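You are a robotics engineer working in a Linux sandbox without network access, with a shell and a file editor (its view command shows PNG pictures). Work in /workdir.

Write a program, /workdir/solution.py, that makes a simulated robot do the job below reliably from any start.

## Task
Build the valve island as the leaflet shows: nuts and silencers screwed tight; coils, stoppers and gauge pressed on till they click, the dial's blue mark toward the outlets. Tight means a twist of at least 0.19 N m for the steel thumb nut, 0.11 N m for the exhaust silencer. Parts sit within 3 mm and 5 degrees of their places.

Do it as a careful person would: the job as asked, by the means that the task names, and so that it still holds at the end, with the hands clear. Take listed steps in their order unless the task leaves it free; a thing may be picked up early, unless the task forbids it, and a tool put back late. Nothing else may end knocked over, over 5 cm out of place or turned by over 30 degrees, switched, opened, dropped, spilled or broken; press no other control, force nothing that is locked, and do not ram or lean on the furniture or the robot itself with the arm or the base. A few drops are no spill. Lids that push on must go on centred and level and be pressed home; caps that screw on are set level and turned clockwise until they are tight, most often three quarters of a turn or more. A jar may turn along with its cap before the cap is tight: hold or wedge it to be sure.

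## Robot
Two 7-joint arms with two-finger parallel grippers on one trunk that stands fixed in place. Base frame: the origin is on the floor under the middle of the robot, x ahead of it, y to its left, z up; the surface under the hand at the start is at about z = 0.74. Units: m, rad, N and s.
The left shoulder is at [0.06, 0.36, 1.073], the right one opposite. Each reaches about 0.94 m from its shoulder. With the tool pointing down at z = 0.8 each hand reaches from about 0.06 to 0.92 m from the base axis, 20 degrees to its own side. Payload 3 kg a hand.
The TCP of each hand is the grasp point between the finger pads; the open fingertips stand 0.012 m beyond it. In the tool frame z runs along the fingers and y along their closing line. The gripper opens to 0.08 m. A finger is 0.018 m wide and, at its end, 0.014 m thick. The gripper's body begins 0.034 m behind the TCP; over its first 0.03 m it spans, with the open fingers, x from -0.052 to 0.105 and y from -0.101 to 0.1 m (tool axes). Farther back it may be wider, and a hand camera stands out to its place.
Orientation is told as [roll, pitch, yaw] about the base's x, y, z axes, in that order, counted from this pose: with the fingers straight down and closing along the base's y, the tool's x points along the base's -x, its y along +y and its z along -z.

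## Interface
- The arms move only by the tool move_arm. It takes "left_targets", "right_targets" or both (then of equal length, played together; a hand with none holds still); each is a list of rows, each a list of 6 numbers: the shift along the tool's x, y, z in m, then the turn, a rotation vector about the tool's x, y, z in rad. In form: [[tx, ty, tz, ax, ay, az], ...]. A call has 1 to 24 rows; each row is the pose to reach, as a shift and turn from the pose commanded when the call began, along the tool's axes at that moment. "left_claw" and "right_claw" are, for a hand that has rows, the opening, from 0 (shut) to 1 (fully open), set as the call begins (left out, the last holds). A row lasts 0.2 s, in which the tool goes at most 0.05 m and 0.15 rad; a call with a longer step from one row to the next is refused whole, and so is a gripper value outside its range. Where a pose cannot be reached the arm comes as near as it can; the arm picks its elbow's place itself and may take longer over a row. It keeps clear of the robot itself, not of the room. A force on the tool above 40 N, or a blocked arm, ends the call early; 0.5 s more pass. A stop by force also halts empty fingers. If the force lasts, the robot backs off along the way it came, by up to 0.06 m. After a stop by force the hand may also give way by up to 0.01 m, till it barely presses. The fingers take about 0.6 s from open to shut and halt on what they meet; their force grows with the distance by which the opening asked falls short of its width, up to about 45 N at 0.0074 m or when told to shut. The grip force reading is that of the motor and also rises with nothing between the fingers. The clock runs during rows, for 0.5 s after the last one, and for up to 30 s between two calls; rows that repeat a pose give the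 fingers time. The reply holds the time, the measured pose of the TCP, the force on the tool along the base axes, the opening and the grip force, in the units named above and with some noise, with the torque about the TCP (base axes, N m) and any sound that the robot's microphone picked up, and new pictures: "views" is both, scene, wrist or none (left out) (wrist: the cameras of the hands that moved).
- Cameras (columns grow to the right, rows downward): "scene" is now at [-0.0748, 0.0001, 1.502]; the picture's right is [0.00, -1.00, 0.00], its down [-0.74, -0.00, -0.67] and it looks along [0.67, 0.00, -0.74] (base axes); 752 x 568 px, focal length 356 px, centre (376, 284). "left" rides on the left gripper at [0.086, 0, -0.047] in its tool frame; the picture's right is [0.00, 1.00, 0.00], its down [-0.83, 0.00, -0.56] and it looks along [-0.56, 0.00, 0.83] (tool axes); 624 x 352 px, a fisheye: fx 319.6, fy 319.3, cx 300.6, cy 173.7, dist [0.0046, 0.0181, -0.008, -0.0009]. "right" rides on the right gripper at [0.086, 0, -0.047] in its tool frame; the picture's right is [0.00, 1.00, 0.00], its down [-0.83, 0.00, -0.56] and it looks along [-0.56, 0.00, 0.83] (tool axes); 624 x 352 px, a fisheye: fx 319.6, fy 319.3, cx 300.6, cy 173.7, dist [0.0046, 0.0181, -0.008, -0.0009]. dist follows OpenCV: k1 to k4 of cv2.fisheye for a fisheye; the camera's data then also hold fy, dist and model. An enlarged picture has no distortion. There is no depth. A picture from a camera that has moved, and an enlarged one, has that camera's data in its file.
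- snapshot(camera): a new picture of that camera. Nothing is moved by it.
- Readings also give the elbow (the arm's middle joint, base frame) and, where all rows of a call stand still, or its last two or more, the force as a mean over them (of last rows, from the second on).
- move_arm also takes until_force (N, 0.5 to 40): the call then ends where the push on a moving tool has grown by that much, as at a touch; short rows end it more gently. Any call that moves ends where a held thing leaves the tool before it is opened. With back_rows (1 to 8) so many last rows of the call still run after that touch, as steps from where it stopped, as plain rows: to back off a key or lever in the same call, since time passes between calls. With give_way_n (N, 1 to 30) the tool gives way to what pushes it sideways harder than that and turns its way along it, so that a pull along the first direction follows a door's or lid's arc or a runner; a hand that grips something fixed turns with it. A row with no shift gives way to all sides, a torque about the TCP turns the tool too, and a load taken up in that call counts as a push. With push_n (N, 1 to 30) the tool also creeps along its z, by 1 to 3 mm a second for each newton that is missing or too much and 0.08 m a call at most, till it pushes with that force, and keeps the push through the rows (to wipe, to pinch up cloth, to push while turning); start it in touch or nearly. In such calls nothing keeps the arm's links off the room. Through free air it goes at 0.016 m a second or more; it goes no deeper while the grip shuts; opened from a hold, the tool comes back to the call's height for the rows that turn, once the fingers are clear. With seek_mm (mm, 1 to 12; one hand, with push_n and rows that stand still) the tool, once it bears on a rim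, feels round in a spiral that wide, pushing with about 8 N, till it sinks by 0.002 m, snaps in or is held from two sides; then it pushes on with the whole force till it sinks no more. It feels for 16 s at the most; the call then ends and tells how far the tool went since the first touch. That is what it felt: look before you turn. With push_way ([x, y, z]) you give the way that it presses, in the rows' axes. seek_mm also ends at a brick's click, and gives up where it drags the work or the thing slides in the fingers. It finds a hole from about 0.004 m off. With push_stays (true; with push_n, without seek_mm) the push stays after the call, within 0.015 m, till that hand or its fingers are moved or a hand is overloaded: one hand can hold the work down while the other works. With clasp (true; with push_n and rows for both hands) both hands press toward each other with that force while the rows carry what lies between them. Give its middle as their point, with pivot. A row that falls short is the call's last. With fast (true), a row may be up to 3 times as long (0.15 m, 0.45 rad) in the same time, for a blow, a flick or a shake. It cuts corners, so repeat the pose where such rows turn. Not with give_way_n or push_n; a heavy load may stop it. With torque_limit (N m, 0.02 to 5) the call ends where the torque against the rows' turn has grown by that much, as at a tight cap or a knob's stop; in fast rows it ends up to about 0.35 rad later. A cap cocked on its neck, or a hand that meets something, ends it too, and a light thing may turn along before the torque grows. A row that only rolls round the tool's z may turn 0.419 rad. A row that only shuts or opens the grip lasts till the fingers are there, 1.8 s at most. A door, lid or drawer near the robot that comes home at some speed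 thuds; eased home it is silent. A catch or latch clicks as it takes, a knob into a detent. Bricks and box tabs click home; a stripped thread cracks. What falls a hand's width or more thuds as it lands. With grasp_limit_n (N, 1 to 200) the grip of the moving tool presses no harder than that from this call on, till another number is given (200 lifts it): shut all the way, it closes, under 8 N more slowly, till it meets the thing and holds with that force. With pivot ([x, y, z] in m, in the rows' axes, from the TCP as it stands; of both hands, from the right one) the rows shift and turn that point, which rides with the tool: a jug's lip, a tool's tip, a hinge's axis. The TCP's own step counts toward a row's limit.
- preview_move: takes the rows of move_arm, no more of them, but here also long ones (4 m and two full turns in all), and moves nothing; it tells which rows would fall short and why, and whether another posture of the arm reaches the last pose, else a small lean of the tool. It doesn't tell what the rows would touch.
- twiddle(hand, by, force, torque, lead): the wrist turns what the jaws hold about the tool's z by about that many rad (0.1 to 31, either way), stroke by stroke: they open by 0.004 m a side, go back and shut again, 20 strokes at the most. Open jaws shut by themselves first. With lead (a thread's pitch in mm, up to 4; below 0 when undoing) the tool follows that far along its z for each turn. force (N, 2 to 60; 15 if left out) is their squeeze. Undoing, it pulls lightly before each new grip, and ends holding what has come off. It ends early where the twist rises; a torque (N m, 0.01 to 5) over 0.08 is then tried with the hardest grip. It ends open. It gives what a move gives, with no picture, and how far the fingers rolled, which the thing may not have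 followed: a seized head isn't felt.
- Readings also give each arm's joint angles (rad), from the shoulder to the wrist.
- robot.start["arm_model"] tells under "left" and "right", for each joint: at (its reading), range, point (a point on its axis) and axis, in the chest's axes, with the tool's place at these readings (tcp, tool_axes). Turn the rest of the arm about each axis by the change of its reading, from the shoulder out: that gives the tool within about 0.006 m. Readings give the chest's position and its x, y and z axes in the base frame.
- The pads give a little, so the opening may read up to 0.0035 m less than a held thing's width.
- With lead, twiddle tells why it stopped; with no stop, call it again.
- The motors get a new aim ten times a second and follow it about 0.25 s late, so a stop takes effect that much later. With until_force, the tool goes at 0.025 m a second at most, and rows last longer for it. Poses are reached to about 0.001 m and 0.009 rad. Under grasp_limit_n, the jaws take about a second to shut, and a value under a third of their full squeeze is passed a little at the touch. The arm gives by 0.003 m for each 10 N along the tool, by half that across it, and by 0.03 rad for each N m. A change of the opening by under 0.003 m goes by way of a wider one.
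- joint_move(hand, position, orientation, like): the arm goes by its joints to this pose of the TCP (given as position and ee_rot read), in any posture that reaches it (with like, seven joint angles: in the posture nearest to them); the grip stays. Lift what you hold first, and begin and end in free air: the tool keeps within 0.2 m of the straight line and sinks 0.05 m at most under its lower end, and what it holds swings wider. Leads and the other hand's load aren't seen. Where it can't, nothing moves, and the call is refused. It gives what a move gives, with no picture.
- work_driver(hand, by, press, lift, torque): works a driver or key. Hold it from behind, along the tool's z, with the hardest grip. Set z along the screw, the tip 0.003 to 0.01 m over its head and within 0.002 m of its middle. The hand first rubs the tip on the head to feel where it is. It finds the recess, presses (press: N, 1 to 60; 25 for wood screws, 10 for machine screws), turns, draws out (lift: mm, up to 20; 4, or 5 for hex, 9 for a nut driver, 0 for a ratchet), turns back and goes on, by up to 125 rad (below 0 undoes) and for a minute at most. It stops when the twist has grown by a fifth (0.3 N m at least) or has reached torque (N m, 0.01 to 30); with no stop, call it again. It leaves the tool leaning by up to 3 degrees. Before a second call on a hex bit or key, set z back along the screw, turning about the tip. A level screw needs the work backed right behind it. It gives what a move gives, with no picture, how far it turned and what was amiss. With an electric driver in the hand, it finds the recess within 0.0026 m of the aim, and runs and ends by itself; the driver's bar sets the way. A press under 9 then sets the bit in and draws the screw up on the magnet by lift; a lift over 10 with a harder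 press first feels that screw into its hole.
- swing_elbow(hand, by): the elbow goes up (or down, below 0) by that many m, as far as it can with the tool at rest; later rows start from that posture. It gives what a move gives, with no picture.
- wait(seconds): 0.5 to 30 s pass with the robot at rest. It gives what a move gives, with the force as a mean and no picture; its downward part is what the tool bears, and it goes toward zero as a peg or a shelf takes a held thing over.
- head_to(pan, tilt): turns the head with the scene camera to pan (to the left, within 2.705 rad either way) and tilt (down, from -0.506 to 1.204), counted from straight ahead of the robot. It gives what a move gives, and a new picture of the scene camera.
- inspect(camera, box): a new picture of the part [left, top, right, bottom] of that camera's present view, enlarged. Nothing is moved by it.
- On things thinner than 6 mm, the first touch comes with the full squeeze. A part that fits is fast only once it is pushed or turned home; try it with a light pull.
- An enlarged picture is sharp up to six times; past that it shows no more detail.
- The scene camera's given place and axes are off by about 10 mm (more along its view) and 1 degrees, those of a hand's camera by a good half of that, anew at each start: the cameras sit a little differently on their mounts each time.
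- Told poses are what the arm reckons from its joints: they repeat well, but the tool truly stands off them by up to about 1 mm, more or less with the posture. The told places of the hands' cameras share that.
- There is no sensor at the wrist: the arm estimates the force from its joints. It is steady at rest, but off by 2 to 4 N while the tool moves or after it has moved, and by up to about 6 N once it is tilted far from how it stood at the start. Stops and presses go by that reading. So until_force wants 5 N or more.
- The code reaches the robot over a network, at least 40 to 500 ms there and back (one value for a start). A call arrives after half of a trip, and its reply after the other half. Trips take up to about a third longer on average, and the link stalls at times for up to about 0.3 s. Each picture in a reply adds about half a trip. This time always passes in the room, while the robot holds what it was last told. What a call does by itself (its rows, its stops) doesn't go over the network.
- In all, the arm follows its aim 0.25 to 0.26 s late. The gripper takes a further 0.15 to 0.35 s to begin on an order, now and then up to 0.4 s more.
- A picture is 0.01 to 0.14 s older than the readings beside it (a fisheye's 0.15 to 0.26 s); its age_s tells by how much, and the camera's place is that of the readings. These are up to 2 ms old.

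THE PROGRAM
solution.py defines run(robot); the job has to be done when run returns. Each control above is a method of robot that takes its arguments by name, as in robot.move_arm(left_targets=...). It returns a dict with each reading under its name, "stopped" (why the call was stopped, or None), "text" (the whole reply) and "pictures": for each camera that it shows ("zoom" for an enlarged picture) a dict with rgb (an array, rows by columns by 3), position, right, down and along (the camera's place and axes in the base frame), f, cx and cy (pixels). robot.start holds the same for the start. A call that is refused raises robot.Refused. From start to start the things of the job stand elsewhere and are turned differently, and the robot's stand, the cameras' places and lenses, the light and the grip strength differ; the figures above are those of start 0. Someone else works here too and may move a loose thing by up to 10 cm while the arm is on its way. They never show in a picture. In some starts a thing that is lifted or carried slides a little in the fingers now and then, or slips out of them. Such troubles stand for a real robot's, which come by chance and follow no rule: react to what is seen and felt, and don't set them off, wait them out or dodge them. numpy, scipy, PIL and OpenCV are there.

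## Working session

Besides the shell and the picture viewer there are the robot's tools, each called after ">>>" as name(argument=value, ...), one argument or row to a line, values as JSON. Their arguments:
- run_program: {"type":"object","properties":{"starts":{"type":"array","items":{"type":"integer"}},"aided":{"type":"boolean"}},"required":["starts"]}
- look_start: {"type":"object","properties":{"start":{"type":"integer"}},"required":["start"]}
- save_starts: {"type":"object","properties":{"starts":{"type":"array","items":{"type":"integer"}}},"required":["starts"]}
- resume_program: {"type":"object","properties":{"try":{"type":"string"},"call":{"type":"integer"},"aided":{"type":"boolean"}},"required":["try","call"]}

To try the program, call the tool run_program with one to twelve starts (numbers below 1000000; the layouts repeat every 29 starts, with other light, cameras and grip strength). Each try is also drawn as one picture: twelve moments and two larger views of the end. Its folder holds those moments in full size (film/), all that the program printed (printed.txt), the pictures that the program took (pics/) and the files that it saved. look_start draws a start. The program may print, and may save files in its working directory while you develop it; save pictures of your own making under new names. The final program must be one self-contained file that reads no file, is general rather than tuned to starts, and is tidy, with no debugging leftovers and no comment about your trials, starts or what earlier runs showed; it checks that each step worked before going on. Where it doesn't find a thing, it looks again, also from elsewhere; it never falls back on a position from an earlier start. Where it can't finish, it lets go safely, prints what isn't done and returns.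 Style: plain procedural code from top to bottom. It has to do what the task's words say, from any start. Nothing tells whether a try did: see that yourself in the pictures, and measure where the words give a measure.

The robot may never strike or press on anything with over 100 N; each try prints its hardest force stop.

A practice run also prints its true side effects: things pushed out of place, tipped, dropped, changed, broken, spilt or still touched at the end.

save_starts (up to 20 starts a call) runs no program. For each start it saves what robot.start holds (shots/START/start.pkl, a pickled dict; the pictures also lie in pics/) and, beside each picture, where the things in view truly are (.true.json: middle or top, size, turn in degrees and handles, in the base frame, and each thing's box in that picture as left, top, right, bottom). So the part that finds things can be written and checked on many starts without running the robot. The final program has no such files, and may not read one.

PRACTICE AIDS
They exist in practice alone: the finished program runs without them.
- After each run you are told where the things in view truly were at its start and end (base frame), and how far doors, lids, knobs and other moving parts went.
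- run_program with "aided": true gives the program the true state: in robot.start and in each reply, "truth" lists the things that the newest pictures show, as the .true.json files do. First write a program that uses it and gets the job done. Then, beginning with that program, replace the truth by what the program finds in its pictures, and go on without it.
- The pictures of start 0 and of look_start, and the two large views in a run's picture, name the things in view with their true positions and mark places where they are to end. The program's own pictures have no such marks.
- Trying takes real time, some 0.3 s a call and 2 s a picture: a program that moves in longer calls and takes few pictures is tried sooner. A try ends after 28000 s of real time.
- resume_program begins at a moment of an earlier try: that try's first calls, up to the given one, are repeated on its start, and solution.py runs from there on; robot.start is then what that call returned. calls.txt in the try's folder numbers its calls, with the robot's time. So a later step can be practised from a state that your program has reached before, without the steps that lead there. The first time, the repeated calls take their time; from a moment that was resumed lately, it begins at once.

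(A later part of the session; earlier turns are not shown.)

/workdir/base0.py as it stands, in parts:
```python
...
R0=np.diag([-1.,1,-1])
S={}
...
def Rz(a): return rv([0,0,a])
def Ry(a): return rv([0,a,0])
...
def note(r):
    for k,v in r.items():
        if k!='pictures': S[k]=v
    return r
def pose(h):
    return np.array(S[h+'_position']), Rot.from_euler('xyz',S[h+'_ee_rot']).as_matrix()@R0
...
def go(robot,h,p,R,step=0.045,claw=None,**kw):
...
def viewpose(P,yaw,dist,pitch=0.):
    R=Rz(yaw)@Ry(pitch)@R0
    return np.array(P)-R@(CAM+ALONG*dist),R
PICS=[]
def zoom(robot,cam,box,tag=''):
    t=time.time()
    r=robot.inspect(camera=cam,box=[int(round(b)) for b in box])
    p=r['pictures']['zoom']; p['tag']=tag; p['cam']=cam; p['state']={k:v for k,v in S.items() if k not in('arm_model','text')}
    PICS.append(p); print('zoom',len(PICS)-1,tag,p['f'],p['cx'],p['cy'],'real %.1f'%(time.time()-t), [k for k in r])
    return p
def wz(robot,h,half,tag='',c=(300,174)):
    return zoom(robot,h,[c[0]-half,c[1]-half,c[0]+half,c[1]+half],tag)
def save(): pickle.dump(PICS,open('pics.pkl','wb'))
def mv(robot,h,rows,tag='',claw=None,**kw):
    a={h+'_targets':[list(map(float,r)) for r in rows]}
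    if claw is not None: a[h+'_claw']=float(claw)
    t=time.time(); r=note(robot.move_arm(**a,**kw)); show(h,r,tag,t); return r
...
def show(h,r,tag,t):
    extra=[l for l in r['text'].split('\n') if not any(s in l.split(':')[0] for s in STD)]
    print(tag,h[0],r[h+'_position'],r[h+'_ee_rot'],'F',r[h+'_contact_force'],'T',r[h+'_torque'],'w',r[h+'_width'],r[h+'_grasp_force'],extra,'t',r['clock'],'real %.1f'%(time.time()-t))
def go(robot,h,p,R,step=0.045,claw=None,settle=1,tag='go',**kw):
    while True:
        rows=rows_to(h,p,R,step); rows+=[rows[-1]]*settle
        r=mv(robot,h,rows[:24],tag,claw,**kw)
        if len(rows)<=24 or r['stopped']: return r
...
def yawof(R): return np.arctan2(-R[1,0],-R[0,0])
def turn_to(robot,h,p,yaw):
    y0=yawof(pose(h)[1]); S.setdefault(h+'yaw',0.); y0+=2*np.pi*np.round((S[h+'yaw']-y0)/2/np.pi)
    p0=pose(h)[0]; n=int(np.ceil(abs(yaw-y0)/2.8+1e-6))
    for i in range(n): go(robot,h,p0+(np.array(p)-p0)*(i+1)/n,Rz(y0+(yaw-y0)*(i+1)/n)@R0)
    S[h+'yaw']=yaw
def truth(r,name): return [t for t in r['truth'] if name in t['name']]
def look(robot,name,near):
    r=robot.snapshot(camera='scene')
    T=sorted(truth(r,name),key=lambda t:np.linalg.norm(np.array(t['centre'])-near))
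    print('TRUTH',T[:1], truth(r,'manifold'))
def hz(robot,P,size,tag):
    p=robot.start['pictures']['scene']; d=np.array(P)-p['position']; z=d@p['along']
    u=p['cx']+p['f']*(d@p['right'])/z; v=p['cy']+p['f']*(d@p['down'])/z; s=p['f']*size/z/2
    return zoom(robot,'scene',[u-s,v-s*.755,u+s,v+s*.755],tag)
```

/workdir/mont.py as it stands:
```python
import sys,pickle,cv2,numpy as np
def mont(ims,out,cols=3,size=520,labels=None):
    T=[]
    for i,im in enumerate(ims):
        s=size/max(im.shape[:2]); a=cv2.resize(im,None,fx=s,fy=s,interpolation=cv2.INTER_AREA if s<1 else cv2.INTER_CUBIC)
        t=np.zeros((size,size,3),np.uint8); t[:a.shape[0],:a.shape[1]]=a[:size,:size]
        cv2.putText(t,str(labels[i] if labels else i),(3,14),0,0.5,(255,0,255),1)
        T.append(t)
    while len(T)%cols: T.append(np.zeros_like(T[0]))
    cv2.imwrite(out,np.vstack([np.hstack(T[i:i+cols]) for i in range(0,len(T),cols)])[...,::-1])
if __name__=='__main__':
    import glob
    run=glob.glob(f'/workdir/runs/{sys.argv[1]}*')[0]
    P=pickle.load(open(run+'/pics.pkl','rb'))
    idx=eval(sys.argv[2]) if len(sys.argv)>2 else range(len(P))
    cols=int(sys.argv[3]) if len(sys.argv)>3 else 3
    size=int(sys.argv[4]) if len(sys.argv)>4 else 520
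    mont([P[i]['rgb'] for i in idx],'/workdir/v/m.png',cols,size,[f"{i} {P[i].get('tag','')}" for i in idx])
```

View /workdir/v/m.png

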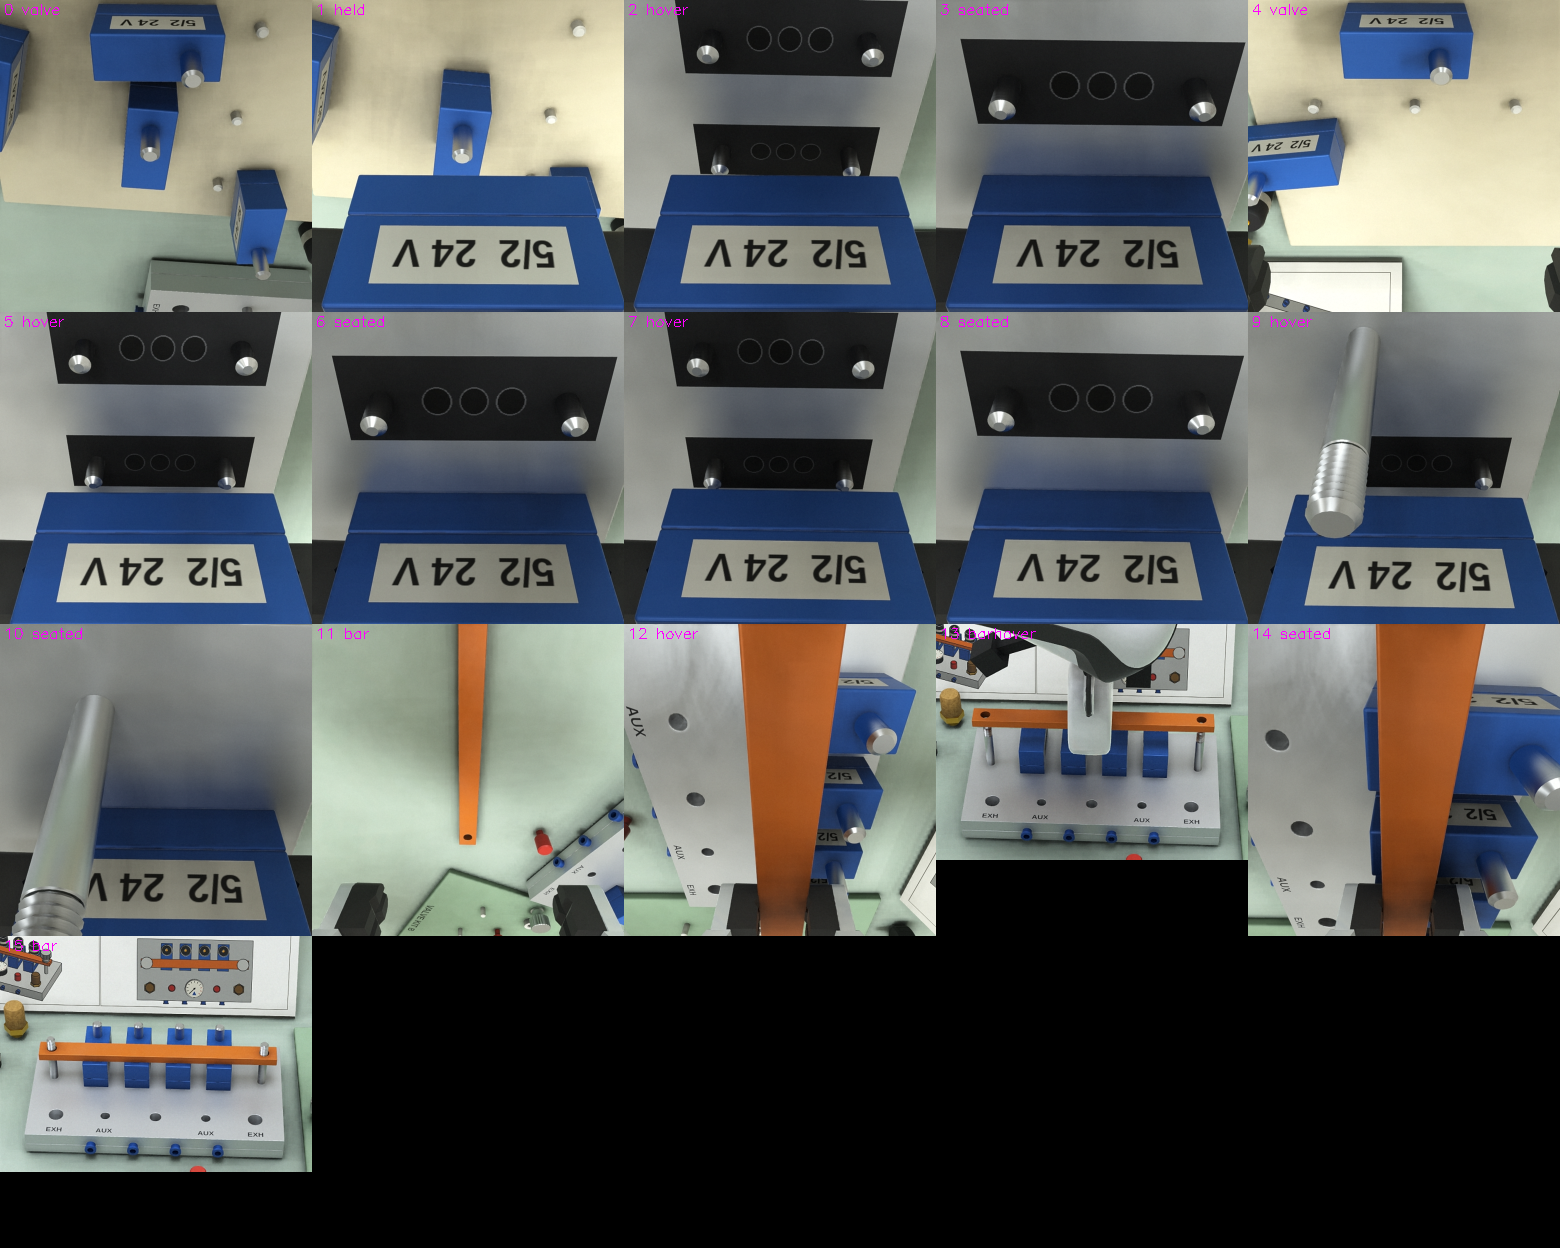

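```bash
cd /workdir
python3 - <<'EOF'
s=open('base0.py').read()
s=s.replace("""    print(tag,h[0],r[h+'_position'],r[h+'_ee_rot'],'F',r[h+'_contact_force'],'T',r[h+'_torque'],'w',r[h+'_width'],r[h+'_grasp_force'],extra,'t',r['clock'],'real %.1f'%(time.time()-t))""",
"""    if tag=='go' and not r['stopped']: return
    other='right' if h=='left' else 'left'
    extra=[e.split('; the commanded')[0] for e in extra if not e.startswith(other+'_mean')]
    print(tag,r[h+'_position'],r[h+'_ee_rot'],'F',r[h+'_contact_force'],'Tz',r[h+'_torque'][2],'w',r[h+'_width'],r[h+'_grasp_force'],extra,'t',r['clock'],'real %.0f'%(time.time()-t))""")
s=s.replace("""; print('zoom',len(PICS)-1,tag,p['f'],p['cx'],p['cy'],'real %.1f'%(time.time()-t), [k for k in r])""","")
s=s.replace("""print('TRUTH',T[:1], truth(r,'manifold'))""","""print('TRUTH',[(t['centre'],t['yaw'],t['tilt'],t['foot_top_z']) for t in T[:1]+truth(r,'manifold')])""")
open('base0.py','w').write(s)
EOF
cat base0.py > solution.py; cat >> solution.py <<'EOF'
def run(robot):
  try:
    note(robot.start); note(robot.wait(seconds=0.5))
    myaw=np.radians(-91); MR=Rz(myaw); M0=np.array([0.693,0.027,0.766])+MR@[0,0.0315,0]
    def man(x,y,z): return M0+MR@[x,y,z]
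    SHOW=np.array([0.62,-0.08,1.0])
    def watcher(w,yaw):
        p,R=viewpose(SHOW+[0,0,-0.01],yaw,0.28,np.radians(-62)); go(robot,w,p,R)
    def pick(h,c,z,y,w):
        turn_to(robot,h,[*c,0.89],y); R=Rz(y)@R0
        go(robot,h,[*c,z],R,claw=w/80,step=0.03)
        mv(robot,h,[[0]*6],'grip',claw=0)
        go(robot,h,[*c,0.89],R)
    def show_it(h,w,tag,yaw):
        turn_to(robot,h,SHOW,yaw)
        wz(robot,w,55,tag)
        go(robot,h,SHOW,Rz(yaw)@Ry(0.7)@R0)
        wz(robot,w,55,tag)
        go(robot,h,SHOW,Rz(yaw)@R0)
    def seat(h,x,y,z,yaw,depth,tag):
        turn_to(robot,h,man(x,y,0.12),yaw); R=Rz(yaw)@R0
        go(robot,h,man(x,y,z),R,tag='hover'); print('  want',man(x,y,z))
        wz(robot,h,85,tag,(300,250))
        n=int(depth/0.004)
        mv(robot,h,[[0,0,0.004*k,0,0,0] for k in range(1,n+1)],'down',until_force=6)
    def up(h,w):
        mv(robot,h,[[0]*6],'open',claw=w/80)
        p,R=pose(h); go(robot,h,[p[0],p[1],0.9],R)
    h='right'
    watcher('left',np.radians(-50))
    pick(h,[0.679,-0.311],0.748+0.021,0,45)
    show_it(h,'left','nut',np.radians(-50))
    wz(robot,'left',170,'hand')
    turn_to(robot,h,SHOW,np.radians(40)); wz(robot,'left',170,'hand')
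    seat(h,0.102,-0.014,0.05+0.021+0.006,0,0.024,'nut')
    mv(robot,h,[[0]*6]*8,'push',push_n=8)
    for k in range(3):
        t=time.time(); r=note(robot.twiddle(hand=h,by=7,force=15,torque=0.25,lead=1.25)); show(h,r,'twiddle',t)
        look(robot,'nut',man(0.102,-0.014,0.05))
        if r['stopped']: break
    up(h,45)
    pick(h,[0.705,-0.416],0.74+0.030,0,45)
    show_it(h,'left','sil',np.radians(-50))
    seat(h,0.095,-0.066,0.030+0.006,0,0.024,'sil')
    mv(robot,h,[[0]*6]*8,'push',push_n=8)
    for k in range(3):
        t=time.time(); r=note(robot.twiddle(hand=h,by=7,force=15,torque=0.15,lead=1.25)); show(h,r,'twiddle',t)
        look(robot,'sil',man(0.095,-0.066,0.02))
        if r['stopped']: break
    up(h,45)
    pick(h,[0.658,-0.21],0.748+0.023,0,35)
    show_it(h,'left','stop',np.radians(-50))
    seat(h,0.048,-0.066,0.023+0.006,0,0.02,'stop')
    mv(robot,h,[[0]*6]*8,'push',push_n=8)
    mv(robot,h,[[0]*6]*8,'push',push_n=16)
    mv(robot,h,[[0]*6]*8,'push',push_n=25)
    up(h,35)
    look(robot,'stopper',man(0.048,-0.066,0.02))
    turn_to(robot,h,[0.5,-0.36,1.0],0)
    go(robot,'left',[0.55,0.36,0.95],R0)
    SHOW=np.array([0.62,0.08,1.0]); watcher('right',np.radians(50))
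    h='left'
    pick(h,[0.699,0.435],0.748+0.018,0,45)
    show_it(h,'right','coil',np.radians(50))
    seat(h,-0.06,0.014,0.046+0.018+0.006,0,0.028,'coil')
    mv(robot,h,[[0]*6]*8,'push',push_n=8)
    mv(robot,h,[[0]*6]*8,'push',push_n=16)
    mv(robot,h,[[0]*6]*8,'push',push_n=25)
    up(h,35)
    turn_to(robot,h,[0.5,0.36,1.0],0)
    look(robot,'coil',man(-0.06,0.014,0.05))
    hz(robot,man(0,-0.03,0.02),0.3,'all')
  finally: save()
EOF
```

```text
(no output)
```

>>> resume_program(
  try="runs/005_start0",
  call=107,
  aided=true,
)

```text
start 0: the program crashed; ended at 441 s after 87 calls; force stops 0; side effects: none; picture: runs/006_start0/film.png
truly, at the start (base frame, m): valve manifold middle [0.694, 0.027, 0.778], turned -91.0 degrees; solenoid valve middle [0.62, 0.306, 0.771], turned -1.0 degrees; solenoid valve middle [0.54, 0.329, 0.771], turned -11.0 degrees; solenoid valve middle [0.62, 0.362, 0.771], turned -85.0 degrees; solenoid valve middle [0.695, 0.24, 0.771], turned -173.0 degrees; clamp bar middle [0.477, 0.042, 0.744], turned 117.0 degrees; valve coil middle [0.754, 0.201, 0.752], turned 121.0 degrees; valve coil middle [0.743, 0.546, 0.752], turned 166.0 degrees; valve coil middle [0.699, 0.435, 0.76], turned -98.0 degrees; valve coil middle [0.627, 0.45, 0.76], turned 40.0 degrees; steel thumb nut middle [0.676, -0.134, 0.76], turned -58.0 degrees; exhaust silencer middle [0.801, 0.178, 0.76], turned 7.0 degrees; blanking stopper middle [0.658, -0.21, 0.761], turned 6.0 degrees; steel thumb nut middle [0.679, -0.311, 0.76], turned -171.0 degrees; exhaust silencer middle [0.705, -0.416, 0.76], turned 15.0 degrees; blanking stopper middle [0.591, -0.013, 0.753], turned 7.0 degrees
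truly, at the end (base frame, m): valve manifold middle [0.693, 0.026, 0.778], turned -91.0 degrees; solenoid valve middle [0.724, 0.005, 0.789], turned -91.0 degrees; solenoid valve middle [0.726, 0.085, 0.789], turned -90.0 degrees; solenoid valve middle [0.723, -0.034, 0.789], turned -91.0 degrees; solenoid valve middle [0.725, 0.045, 0.789], turned -91.0 degrees; clamp bar middle [0.71, 0.025, 0.8], turned 89.0 degrees; valve coil middle [0.754, 0.201, 0.752], turned 121.0 degrees; valve coil middle [0.743, 0.546, 0.752], turned 166.0 degrees; valve coil middle [0.74, 0.085, 0.809], turned -99.0 degrees; valve coil middle [0.627, 0.45, 0.76], turned 40.0 degrees; steel thumb nut middle [0.676, -0.134, 0.76], turned -58.0 degrees; exhaust silencer middle [0.801, 0.178, 0.76], turned 7.0 degrees; blanking stopper middle [0.658, -0.021, 0.769], turned 8.0 degrees; steel thumb nut middle [0.709, -0.076, 0.82], turned 84.0 degrees; exhaust silencer middle [0.657, -0.069, 0.781], turned -45.0 degrees; blanking stopper middle [0.591, -0.013, 0.753], turned 7.0 degrees
16, 0.7785] [-0.002, -0.002, 0.0] F [-6.9, -5.5, 8.9] Tz 0.06 w 0.0138 45.9 ['right_mean force: [-5.38, -4.84, 5.69]', 'heard: snap'] t 385.5 real 3
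push [0.6578, -0.0215, 0.7785] [-0.002, -0.005, 0.0] F [-10.8, -7.3, 16.2] Tz 0.08 w 0.0138 45.4 ['right_mean force: [-10.55, -7.03, 15.48]'] t 387.9 real 4
push [0.658, -0.0215, 0.7784] [-0.002, -0.005, 0.0] F [-15.4, -10.4, 26.4] Tz 0.08 w 0.0138 45.3 ['right_mean force: [-14.54, -9.85, 24.43]'] t 390.3 real 5
open [0.657, -0.0176, 0.7793] [-0.003, -0.007, 0.002] F [-2.3, 7.0, -1.4] Tz -0.01 w 0.034 0.1 ['right_mean force: [-2.18, 3.81, -1.63]', 'heard: pop'] t 392.6 real 3
TRUTH [([0.658, -0.021, 0.769], 8.0, 0, [0.756, 0.782]), ([0.693, 0.026, 0.778], -91.0, 0, [0.74, 0.816])]
grip [0.6994, 0.4354, 0.766] [0.0, -0.003, 0.0] F [-0.8, 0.6, -0.5] Tz 0.0 w 0.0232 44.8 ['left_mean force: [-0.84, 0.55, -0.71]'] t 410.4 real 2
hover [0.7394, 0.0864, 0.8355] [-0.003, 0.004, -0.002] F [-1.9, 0.6, -0.9] Tz 0.14 w 0.0232 45.0 [] t 424.0 real 2
  want [0.7395 0.0862 0.836 ]
down [0.7399, 0.0855, 0.8142] [-0.003, 0.002, -0.002] F [-1.8, 1.1, -0.5] Tz 0.11 w 0.0232 45.1 ['heard: snap', 'stopped in row 7 (left hand): the force on the tool changed by as much as was asked'] t 426.8 real 4
push [0.7398, 0.0853, 0.814] [-0.002, -0.002, 0.0] F [-3.7, 2.0, 8.0] Tz 0.14 w 0.0232 44.7 ['left_mean force: [-4.02, 2.11, 7.17]'] t 429.3 real 4
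push [0.7398, 0.0851, 0.814] [-0.002, -0.002, 0.0] F [-7.5, 3.9, 15.0] Tz 0.13 w 0.0232 44.6 ['left_mean force: [-7.26, 3.65, 14.58]'] t 431.6 real 4
push [0.7399, 0.0851, 0.8139] [-0.006, -0.005, 0.0] F [-10.7, 4.1, 24.2] Tz 0.14 w 0.0232 44.8 ['left_mean force: [-10.84, 4.07, 23.78]'] t 434.0 real 4
open [0.7398, 0.0851, 0.8139] [-0.004, -0.005, 0.0] F [-2.0, 1.0, 0.5] Tz 0.1 w 0.0351 0.0 ['left_mean force: [-2.37, 0.93, 0.63]'] t 436.3 real 4
TRUTH [([0.74, 0.085, 0.809], -99.0, 0, [0.796, 0.821]), ([0.693, 0.026, 0.778], -91.0, 0, [0.74, 0.816])]
Traceback (most recent call last):
  File "solution.py", line 153, in run
    hz(robot,man(0,-0.03,0.02),0.3,'all')
    ~~^^^^^^^^^^^^^^^^^^^^^^^^^^^^^^^^^^^
  File "solution.py", line 79, in hz
    p=robot.start['pictures']['scene']; d=np.array(P)-p['position']; z=d@p['along']
      ~~~~~~~~~~~~~~~~~~~~~~~^^^^^^^^^
KeyError: 'scene'
```

```bash
cd /workdir; ls runs; cat runs/006*/printed.txt | cut -c1-420 | head -40; python3 mont.py 006 "range(len(P))" 5 312
```

```text
002_start1
003_start0
004_start0
005_start0
006_start0
grip [0.6795, -0.3113, 0.769] [-0.002, -0.003, 0.0] F [-1.3, -0.1, -1.0] Tz -0.07 w 0.0248 45.0 ['right_mean force: [-1.25, 0.0, -0.78]'] t 192.5 real 2
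hover [0.7092, -0.0758, 0.8432] [-0.005, 0.0, 0.0] F [-0.6, -0.8, -1.6] Tz -0.06 w 0.0248 45.1 [] t 209.5 real 2
  want [ 0.7087 -0.0753  0.843 ]
down [0.709, -0.0758, 0.8326] [-0.004, 0.0, 0.0] F [-0.6, 0.5, 0.2] Tz 0.17 w 0.0248 44.8 ['stopped in row 4 (right hand): the force on the tool changed by as much as was asked'] t 211.6 real 3
push [0.709, -0.0758, 0.8326] [-0.004, 0.0, -0.002] F [-4.5, -1.9, 9.0] Tz 0.11 w 0.0248 44.8 ['right_mean force: [-3.6, -1.36, 7.12]'] t 214.1 real 4
twiddle [0.7082, -0.0755, 0.8306] [-0.005, 0.003, -0.73] F [-2.1, -1.8, -1.9] Tz -0.11 w 0.0392 0.1 ['right_mean force: [-2.2, -1.55, -1.94]', 'fingers rolled: 6.999', 'strokes: 4'] t 244.5 real 32
TRUTH [([0.708, -0.075, 0.822], 151.0, 0, [0.81, 0.835]), ([0.693, 0.027, 0.778], -91.0, 0, [0.74, 0.816])]
twiddle [0.7084, -0.0752, 0.8293] [-0.014, 0.003, -1.449] F [-3.3, -0.2, -2.1] Tz -0.1 w 0.0392 0.0 ['right_mean force: [-3.27, 0.0, -2.07]', 'fingers rolled: 6.999', 'strokes: 3'] t 275.3 real 26
TRUTH [([0.708, -0.075, 0.821], 110.0, 0, [0.809, 0.834]), ([0.693, 0.027, 0.778], -91.0, 0, [0.74, 0.816])]
twiddle [0.7088, -0.0755, 0.8285] [0.011, 0.009, 0.958] F [-1.5, -0.6, -1.2] Tz 0.06 w 0.0392 0.1 ['right_mean force: [-1.56, -0.63, -1.06]', 'fingers rolled: 6.999', 'strokes: 4'] t 316.0 real 33
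TRUTH [([0.708, -0.075, 0.82], 68.0, 0, [0.807, 0.832]), ([0.693, 0.027, 0.778], -91.0, 0, [0.74, 0.816])]
open [0.7088, -0.0755, 0.8286] [0.011, 0.009, 0.958] F [-1.5, -0.8, -1.1] Tz 0.0 w 0.0451 0.1 ['right_mean force: [-1.52, -0.78, -1.05]'] t 317.9 real 1
grip [0.7055, -0.4162, 0.7699] [0.0, 0.0, -0.003] F [-2.0, -0.4, -0.1] Tz -0.01 w 0.0197 44.5 ['right_mean force: [-2.09, -0.62, -0.06]'] t 325.7 real 1
hover [0.6562, -0.0679, 0.8019] [0.003, 0.0, 0.004] F [-1.1, -1.5, -1.9] Tz -0.04 w 0.0197 45.1 [] t 339.5 real 2
  want [ 0.6568 -0.0674  0.802 ]
down [0.6568, -0.0679, 0.791] [0.003, 0.0, 0.004] F [-2.5, 0.4, 0.0] Tz 0.0 w 0.0197 45.0 ['stopped in row 5 (right hand): the force on the tool changed by as much as was asked'] t 341.8 real 2
push [0.6568, -0.0679, 0.791] [0.003, 0.0, 0.004] F [-5.8, -1.4, 7.9] Tz 0.05 w 0.0197 45.3 ['right_mean force: [-5.62, -1.31, 7.28]'] t 344.2 real 3
twiddle [0.6567, -0.0669, 0.7898] [-0.001, 0.0, -1.122] F [-2.8, 0.1, -0.7] Tz -0.02 w 0.0321 0.1 ['right_mean force: [-3.53, 0.7, -0.55]', 'fingers rolled: 1.117', 'strokes: 3', 'stopped: the twist at the wrist rose to the torque asked for'] t 358.2 real 17
TRUTH [([0.657, -0.068, 0.781], -49.0, 0, [0.761, 0.801]), ([0.693, 0.027, 0.778], -91.0, 0, [0.74, 0.816])]
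open [0.6567, -0.0669, 0.7899] [-0.001, 0.0, -1.122] F [-2.9, -0.2, -0.7] Tz -0.04 w 0.0451 0.2 ['right_mean force: [-2.84, -0.03, -0.57]'] t 359.9 real 1
grip [0.6581, -0.2102, 0.7707] [-0.003, -0.003, -0.004] F [0.4, 0.3, 0.4] Tz 0.02 w 0.0138 45.3 ['right_mean force: [0.46, 0.3, 0.3]'] t 367.8 real 1
hover [0.6577, -0.0205, 0.7947] [-0.002, -0.002, 0.002] F [-3.0, 0.1, 0.8] Tz 0.07 w 0.0138 45.2 [] t 381.0 real 2
  want [ 0.6577 -0.0204  0.795 ]
down [0.6577, -0.0209, 0.787] [-0.004, 0.0, 0.0] F [-2.0, -2.2, -2.2] Tz -0.14 w 0.0138 44.9 ['stopped in row 4 (right hand): the force on the tool changed by as much as was asked'] t 383.0 real 2
push [0.6578, -0.0216, 0.7785] [-0.002, -0.002, 0.0] F [-6.9, -5.5, 8.9] Tz 0.06 w 0.0138 45.9 ['right_mean force: [-5.38, -4.84, 5.69]', 'heard: snap'] t 385.5 real 3
push [0.6578, -0.0215, 0.7785] [-0.002, -0.005, 0.0] F [-10.8, -7.3, 16.2] Tz 0.08 w 0.0138 45.4 ['right_mean force: [-10.55, -7.03, 15.48]'] t 387.9 real 4
push [0.658, -0.0215, 0.7784] [-0.002, -0.005, 0.0] F [-15.4, -10.4, 26.4] Tz 0.08 w 0.0138 45.3 ['right_mean force: [-14.54, -9.85, 24.43]'] t 390.3 real 5
open [0.657, -0.0176, 0.7793] [-0.003, -0.007, 0.002] F [-2.3, 7.0, -1.4] Tz -0.01 w 0.034 0.1 ['right_mean force: [-2.18, 3.81, -1.63]', 'heard: pop'] t 392.6 real 3
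TRUTH [([0.658, -0.021, 0.769], 8.0, 0, [0.756, 0.782]), ([0.693, 0.026, 0.778], -91.0, 0, [0.74, 0.816])]
grip [0.6994, 0.4354, 0.766] [0.0, -0.003, 0.0] F [-0.8, 0.6, -0.5] Tz 0.0 w 0.0232 44.8 ['left_mean force: [-0.84, 0.55, -0.71]'] t 410.4 real 2
hover [0.7394, 0.0864, 0.8355] [-0.003, 0.004, -0.002] F [-1.9, 0.6, -0.9] Tz 0.14 w 0.0232 45.0 [] t 424.0 real 2
  want [0.7395 0.0862 0.836 ]
down [0.7399, 0.0855, 0.8142] [-0.003, 0.002, -0.002] F [-1.8, 1.1, -0.5] Tz 0.11 w 0.0232 45.1 ['heard: snap', 'stopped in row 7 (left hand): the force on the tool changed by as much as was asked'] t 426.8 real 4
push [0.7398, 0.0853, 0.814] [-0.002, -0.002, 0.0] F [-3.7, 2.0, 8.0] Tz 0.14 w 0.0232 44.7 ['left_mean force: [-4.02, 2.11, 7.17]'] t 429.3 real 4
push [0.7398, 0.0851, 0.814] [-0.002, -0.002, 0.0] F [-7.5, 3.9, 15.0] Tz 0.13 w 0.0232 44.6 ['left_mean force: [-7.26, 3.65, 14.58]'] t 431.6 real 4
push [0.7399, 0.0851, 0.8139] [-0.006, -0.005, 0.0] F [-10.7, 4.1, 24.2] Tz 0.14 w 0.0232 44.8 ['left_mean force: [-10.84, 4.07, 23.78]'] t 434.0 real 4
open [0.7398, 0.0851, 0.8139] [-0.004, -0.005, 0.0] F [-2.0, 1.0, 0.5] Tz 0.1 w 0.0351 0.0 ['left_mean force: [-2.37, 0.93, 0.63]'] t 436.3 real 4
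TRUTH [([0.74, 0.085, 0.809], -99.0, 0, [0.796, 0.821]), ([0.693, 0.026, 0.778], -91.0, 0, [0.74, 0.816])]
Traceback (most recent call last):
```

View /workdir/v/m.png

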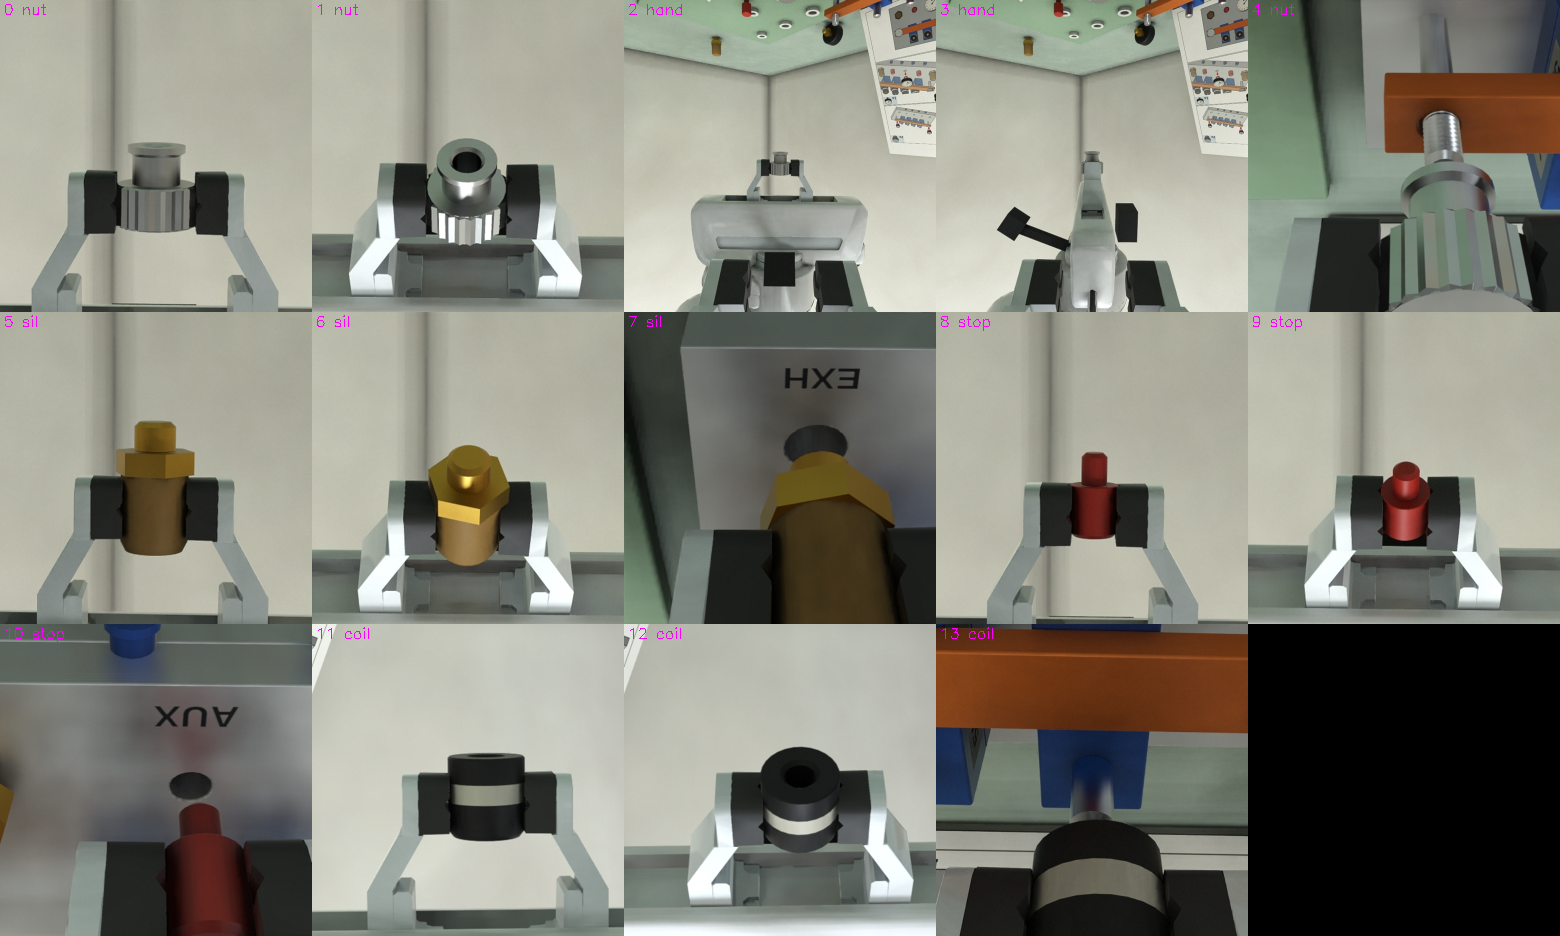

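```bash
cd /workdir
cat > meas2.py <<'EOF'
import pickle,cv2,numpy as np
from base0 import *
P=pickle.load(open('runs/006_start0/pics.pkl','rb'))
def rect(p,h,ax,xr,zr,s,step,off=0):
    st=p['state']; t=np.array(st[h+'_position']); R=Rot.from_euler('xyz',st[h+'_ee_rot']).as_matrix()@R0
    a,z=np.meshgrid(np.arange(*xr,1/s),np.arange(*zr,1/s))
    L=np.zeros(a.shape+(3,)); L[...,ax]=a/1000; L[...,2]=z/1000; L[...,1-ax]=off
    d=(L@R.T+t-p['position'])@np.c_[p['right'],p['down'],p['along']]
    im=cv2.remap(p['rgb'],(p['cx']+p['f']*d[...,0]/d[...,2]-.5).astype('f'),(p['cy']+p['f']*d[...,1]/d[...,2]-.5).astype('f'),cv2.INTER_CUBIC)
    ov=im.copy()
    for x in range(xr[0],xr[1],step): u=int((x-xr[0])*s); cv2.line(ov,(u,0),(u,9999),(0,0,255)); cv2.putText(im,str(x),(u+1,10),0,.33,(255,0,0))
    for x in range(zr[0],zr[1],step): u=int((x-zr[0])*s); cv2.line(ov,(0,u),(9999,u),(0,0,255)); cv2.putText(im,str(x),(1,u-1),0,.33,(255,0,0))
    print('cam in tool',R.T@(p['position']-t))
    return cv2.addWeighted(im,.8,ov,.2,0)
A=[rect(P[i],h,1,(-20,20),(-15,35),10,5) for i,h in [(0,'right'),(5,'right'),(8,'right'),(11,'left')]]
B=[rect(P[3],'right',0,(-80,120),(-130,30),3,10), rect(P[0],'right',1,(-50,50),(-40,40),6,10), rect(P[2],'right',1,(0,133),(-130,30),3,10)]
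B=np.hstack(B); A=np.hstack(A); B=np.pad(B,((0,0),(0,A.shape[1]-B.shape[1]),(0,0)))
cv2.imwrite('v/m.png',np.vstack([A,B])[...,::-1])
EOF
python3 meas2.py
```

```text
cam in tool [0.279  0.0001 0.0448]
cam in tool [0.2775 0.0039 0.0398]
cam in tool [0.2784 0.0003 0.0441]
cam in tool [ 0.2791 -0.0014  0.0376]
cam in tool [0.002  0.2787 0.0407]
cam in tool [0.279  0.0001 0.0448]
cam in tool [0.2789 0.0008 0.0425]
```

View /workdir/v/m.png

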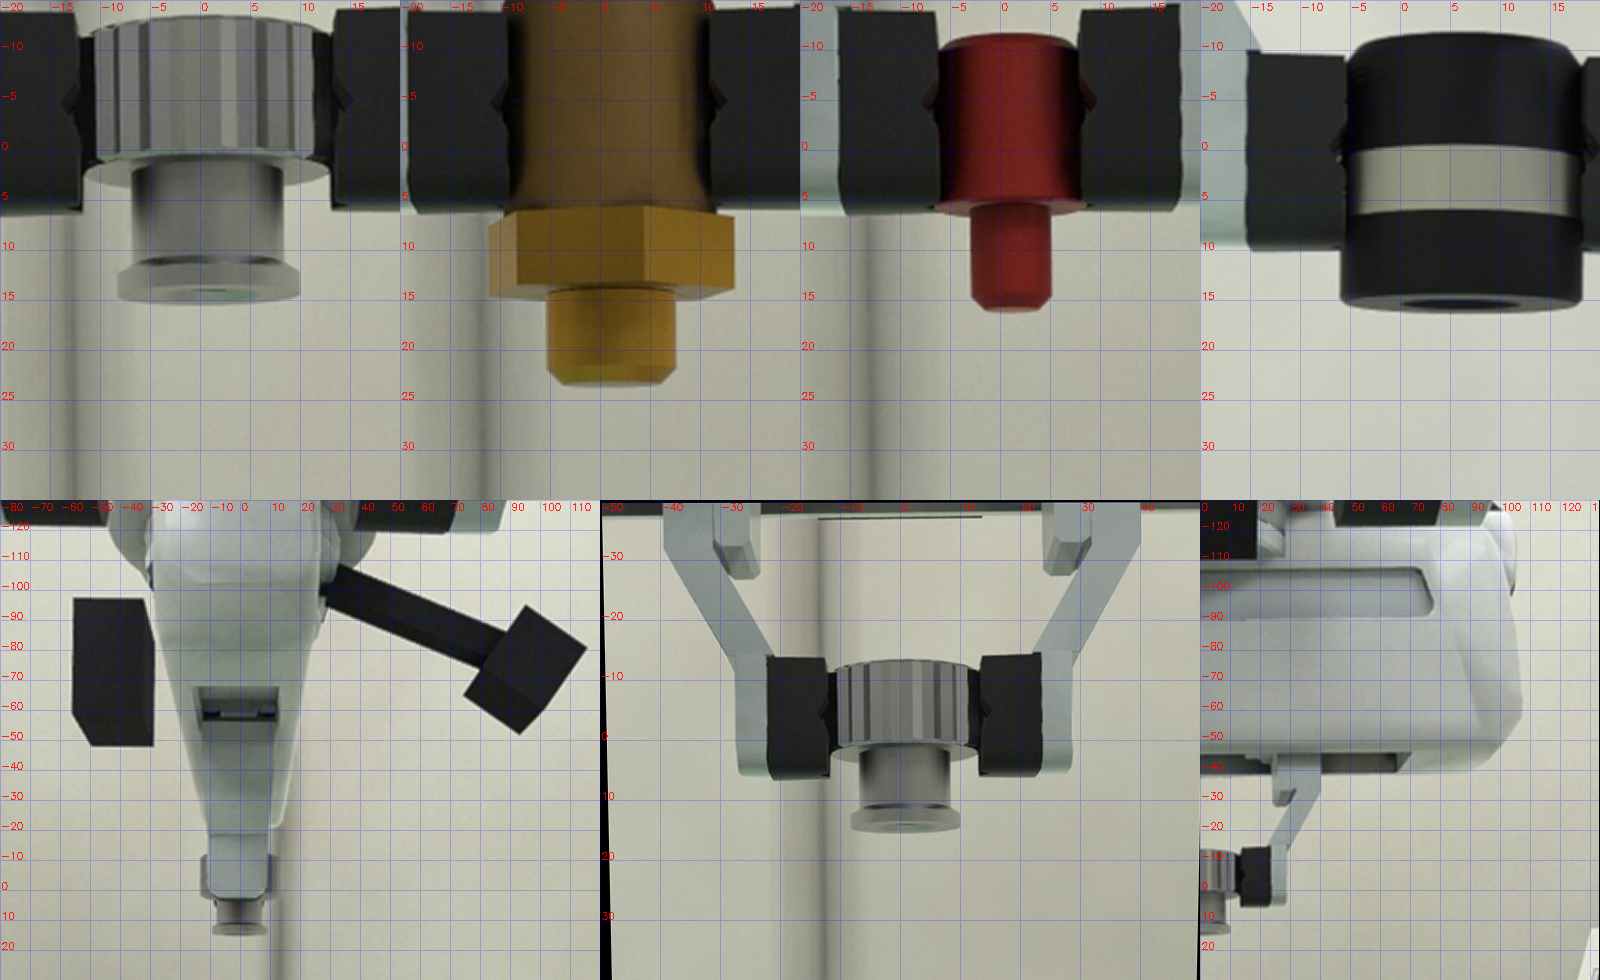

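```bash
cd /workdir
cat base0.py > solution.py; cat >> solution.py <<'EOF'
def run(robot):
  try:
    note(robot.start); note(robot.wait(seconds=0.5))
    myaw=np.radians(-91); MR=Rz(myaw); M0=np.array([0.693,0.027,0.766])+MR@[0,0.0315,0]
    def man(x,y,z): return M0+MR@[x,y,z]
    def pick(h,c,z,y,w):
        turn_to(robot,h,[*c,0.89],y); R=Rz(y)@R0
        go(robot,h,[*c,z],R,claw=w/80,step=0.03)
        mv(robot,h,[[0]*6],'go',claw=0,grasp_limit_n=200)
        go(robot,h,[*c,0.89],R)
    def seat(h,x,y,z,yaw,depth,tag):
        turn_to(robot,h,man(x,y,0.12),yaw); R=Rz(yaw)@R0
        go(robot,h,man(x,y,z),R)
        n=int(depth/0.004)
        mv(robot,h,[[0,0,0.004*k,0,0,0] for k in range(1,n+1)],'down',until_force=6)
    def up(h,w):
        mv(robot,h,[[0]*6],'go',claw=w/80)
        p,R=pose(h); go(robot,h,[p[0],p[1],0.9],R)
    h='right'
    def screw(name,x,y,w,n,per,count,lim,grip):
        for k in range(count):
            mv(robot,h,[[0]*6],'go',claw=0,grasp_limit_n=grip)
            r=mv(robot,h,[[0,0,0,0,0,per*i] for i in range(1,n+1)],'turn',torque_limit=lim)
            if k%3==0 or r['stopped']: look(robot,name,man(x,y,0.03))
            if r['stopped']: break
            dz=0.0012*per*n/6.28
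            mv(robot,h,[[0,0,dz,0,0,0]]*3+[[0,0,dz,0,0,-per*i] for i in range(1,n+1)],'go',claw=(w+7)/80)
        a=yawof(pose(h)[1])
        mv(robot,h,[[0]*6]*4,'opened',claw=(w+7)/80)
        go(robot,h,pose(h)[0],Rz(0.5)@R0) if abs(a-0.5)<2.8 else None
        mv(robot,h,[[0]*6],'shut',claw=0,grasp_limit_n=200)
        for i in range(9):
            r=mv(robot,h,[[0,0,0,0,0,0.03*j] for j in (1,2,3,4,4,4)],'tight')
            if abs(r[h+'_torque'][2])>1.0: break
        look(robot,name,man(x,y,0.03))
    pick(h,[0.679,-0.311],0.748+0.023,3.0,45)
    seat(h,0.102,-0.014,0.05+0.023+0.006,3.0,0.024,'nut')
    screw('nut',0.102,-0.014,26,10,0.41,13,0.12,15)
    up(h,45); S['rightyaw']=0
    pick(h,[0.705,-0.416],0.74+0.040,0.7,45)
    seat(h,0.095,-0.066,0.040+0.006,0.7,0.024,'sil')
    screw('sil',0.095,-0.066,20,4,0.4,22,0.1,15)
    up(h,30)
    for p,R in [([0.6,-0.3,0.95],R0),([0.6,-0.3,0.95],Rz(3.0)@R0),([0.5,-0.1,0.95],Rz(1.5)@Ry(0.9)@R0),([0.6,-0.3,0.95],R0)]:
        t=time.time(); r=note(robot.joint_move(hand=h,position=p,orientation=list(Rot.from_matrix(R@R0).as_euler('xyz')))); show(h,r,'jm',t); print(r['right_joint angles'])
    for p,R in [([0.5,-0.1,0.95],Rz(1.5)@Ry(0.9)@R0),([0.6,-0.3,0.95],R0),([0.7,-0.43,0.9],Rz(3.0)@R0),([0.9,-0.434,0.82],Rz(3.1)@Ry(0.8)@R0),([0.94,-0.434,0.78],Rz(3.1)@Ry(0.8)@R0),([0.96,-0.434,0.78],Rz(3.1)@Ry(0.8)@R0)]:
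        r=go(robot,h,p,R,tag='cart'); print(r['right_joint angles'])
  finally: save()
EOF
```

```text
(no output)
```

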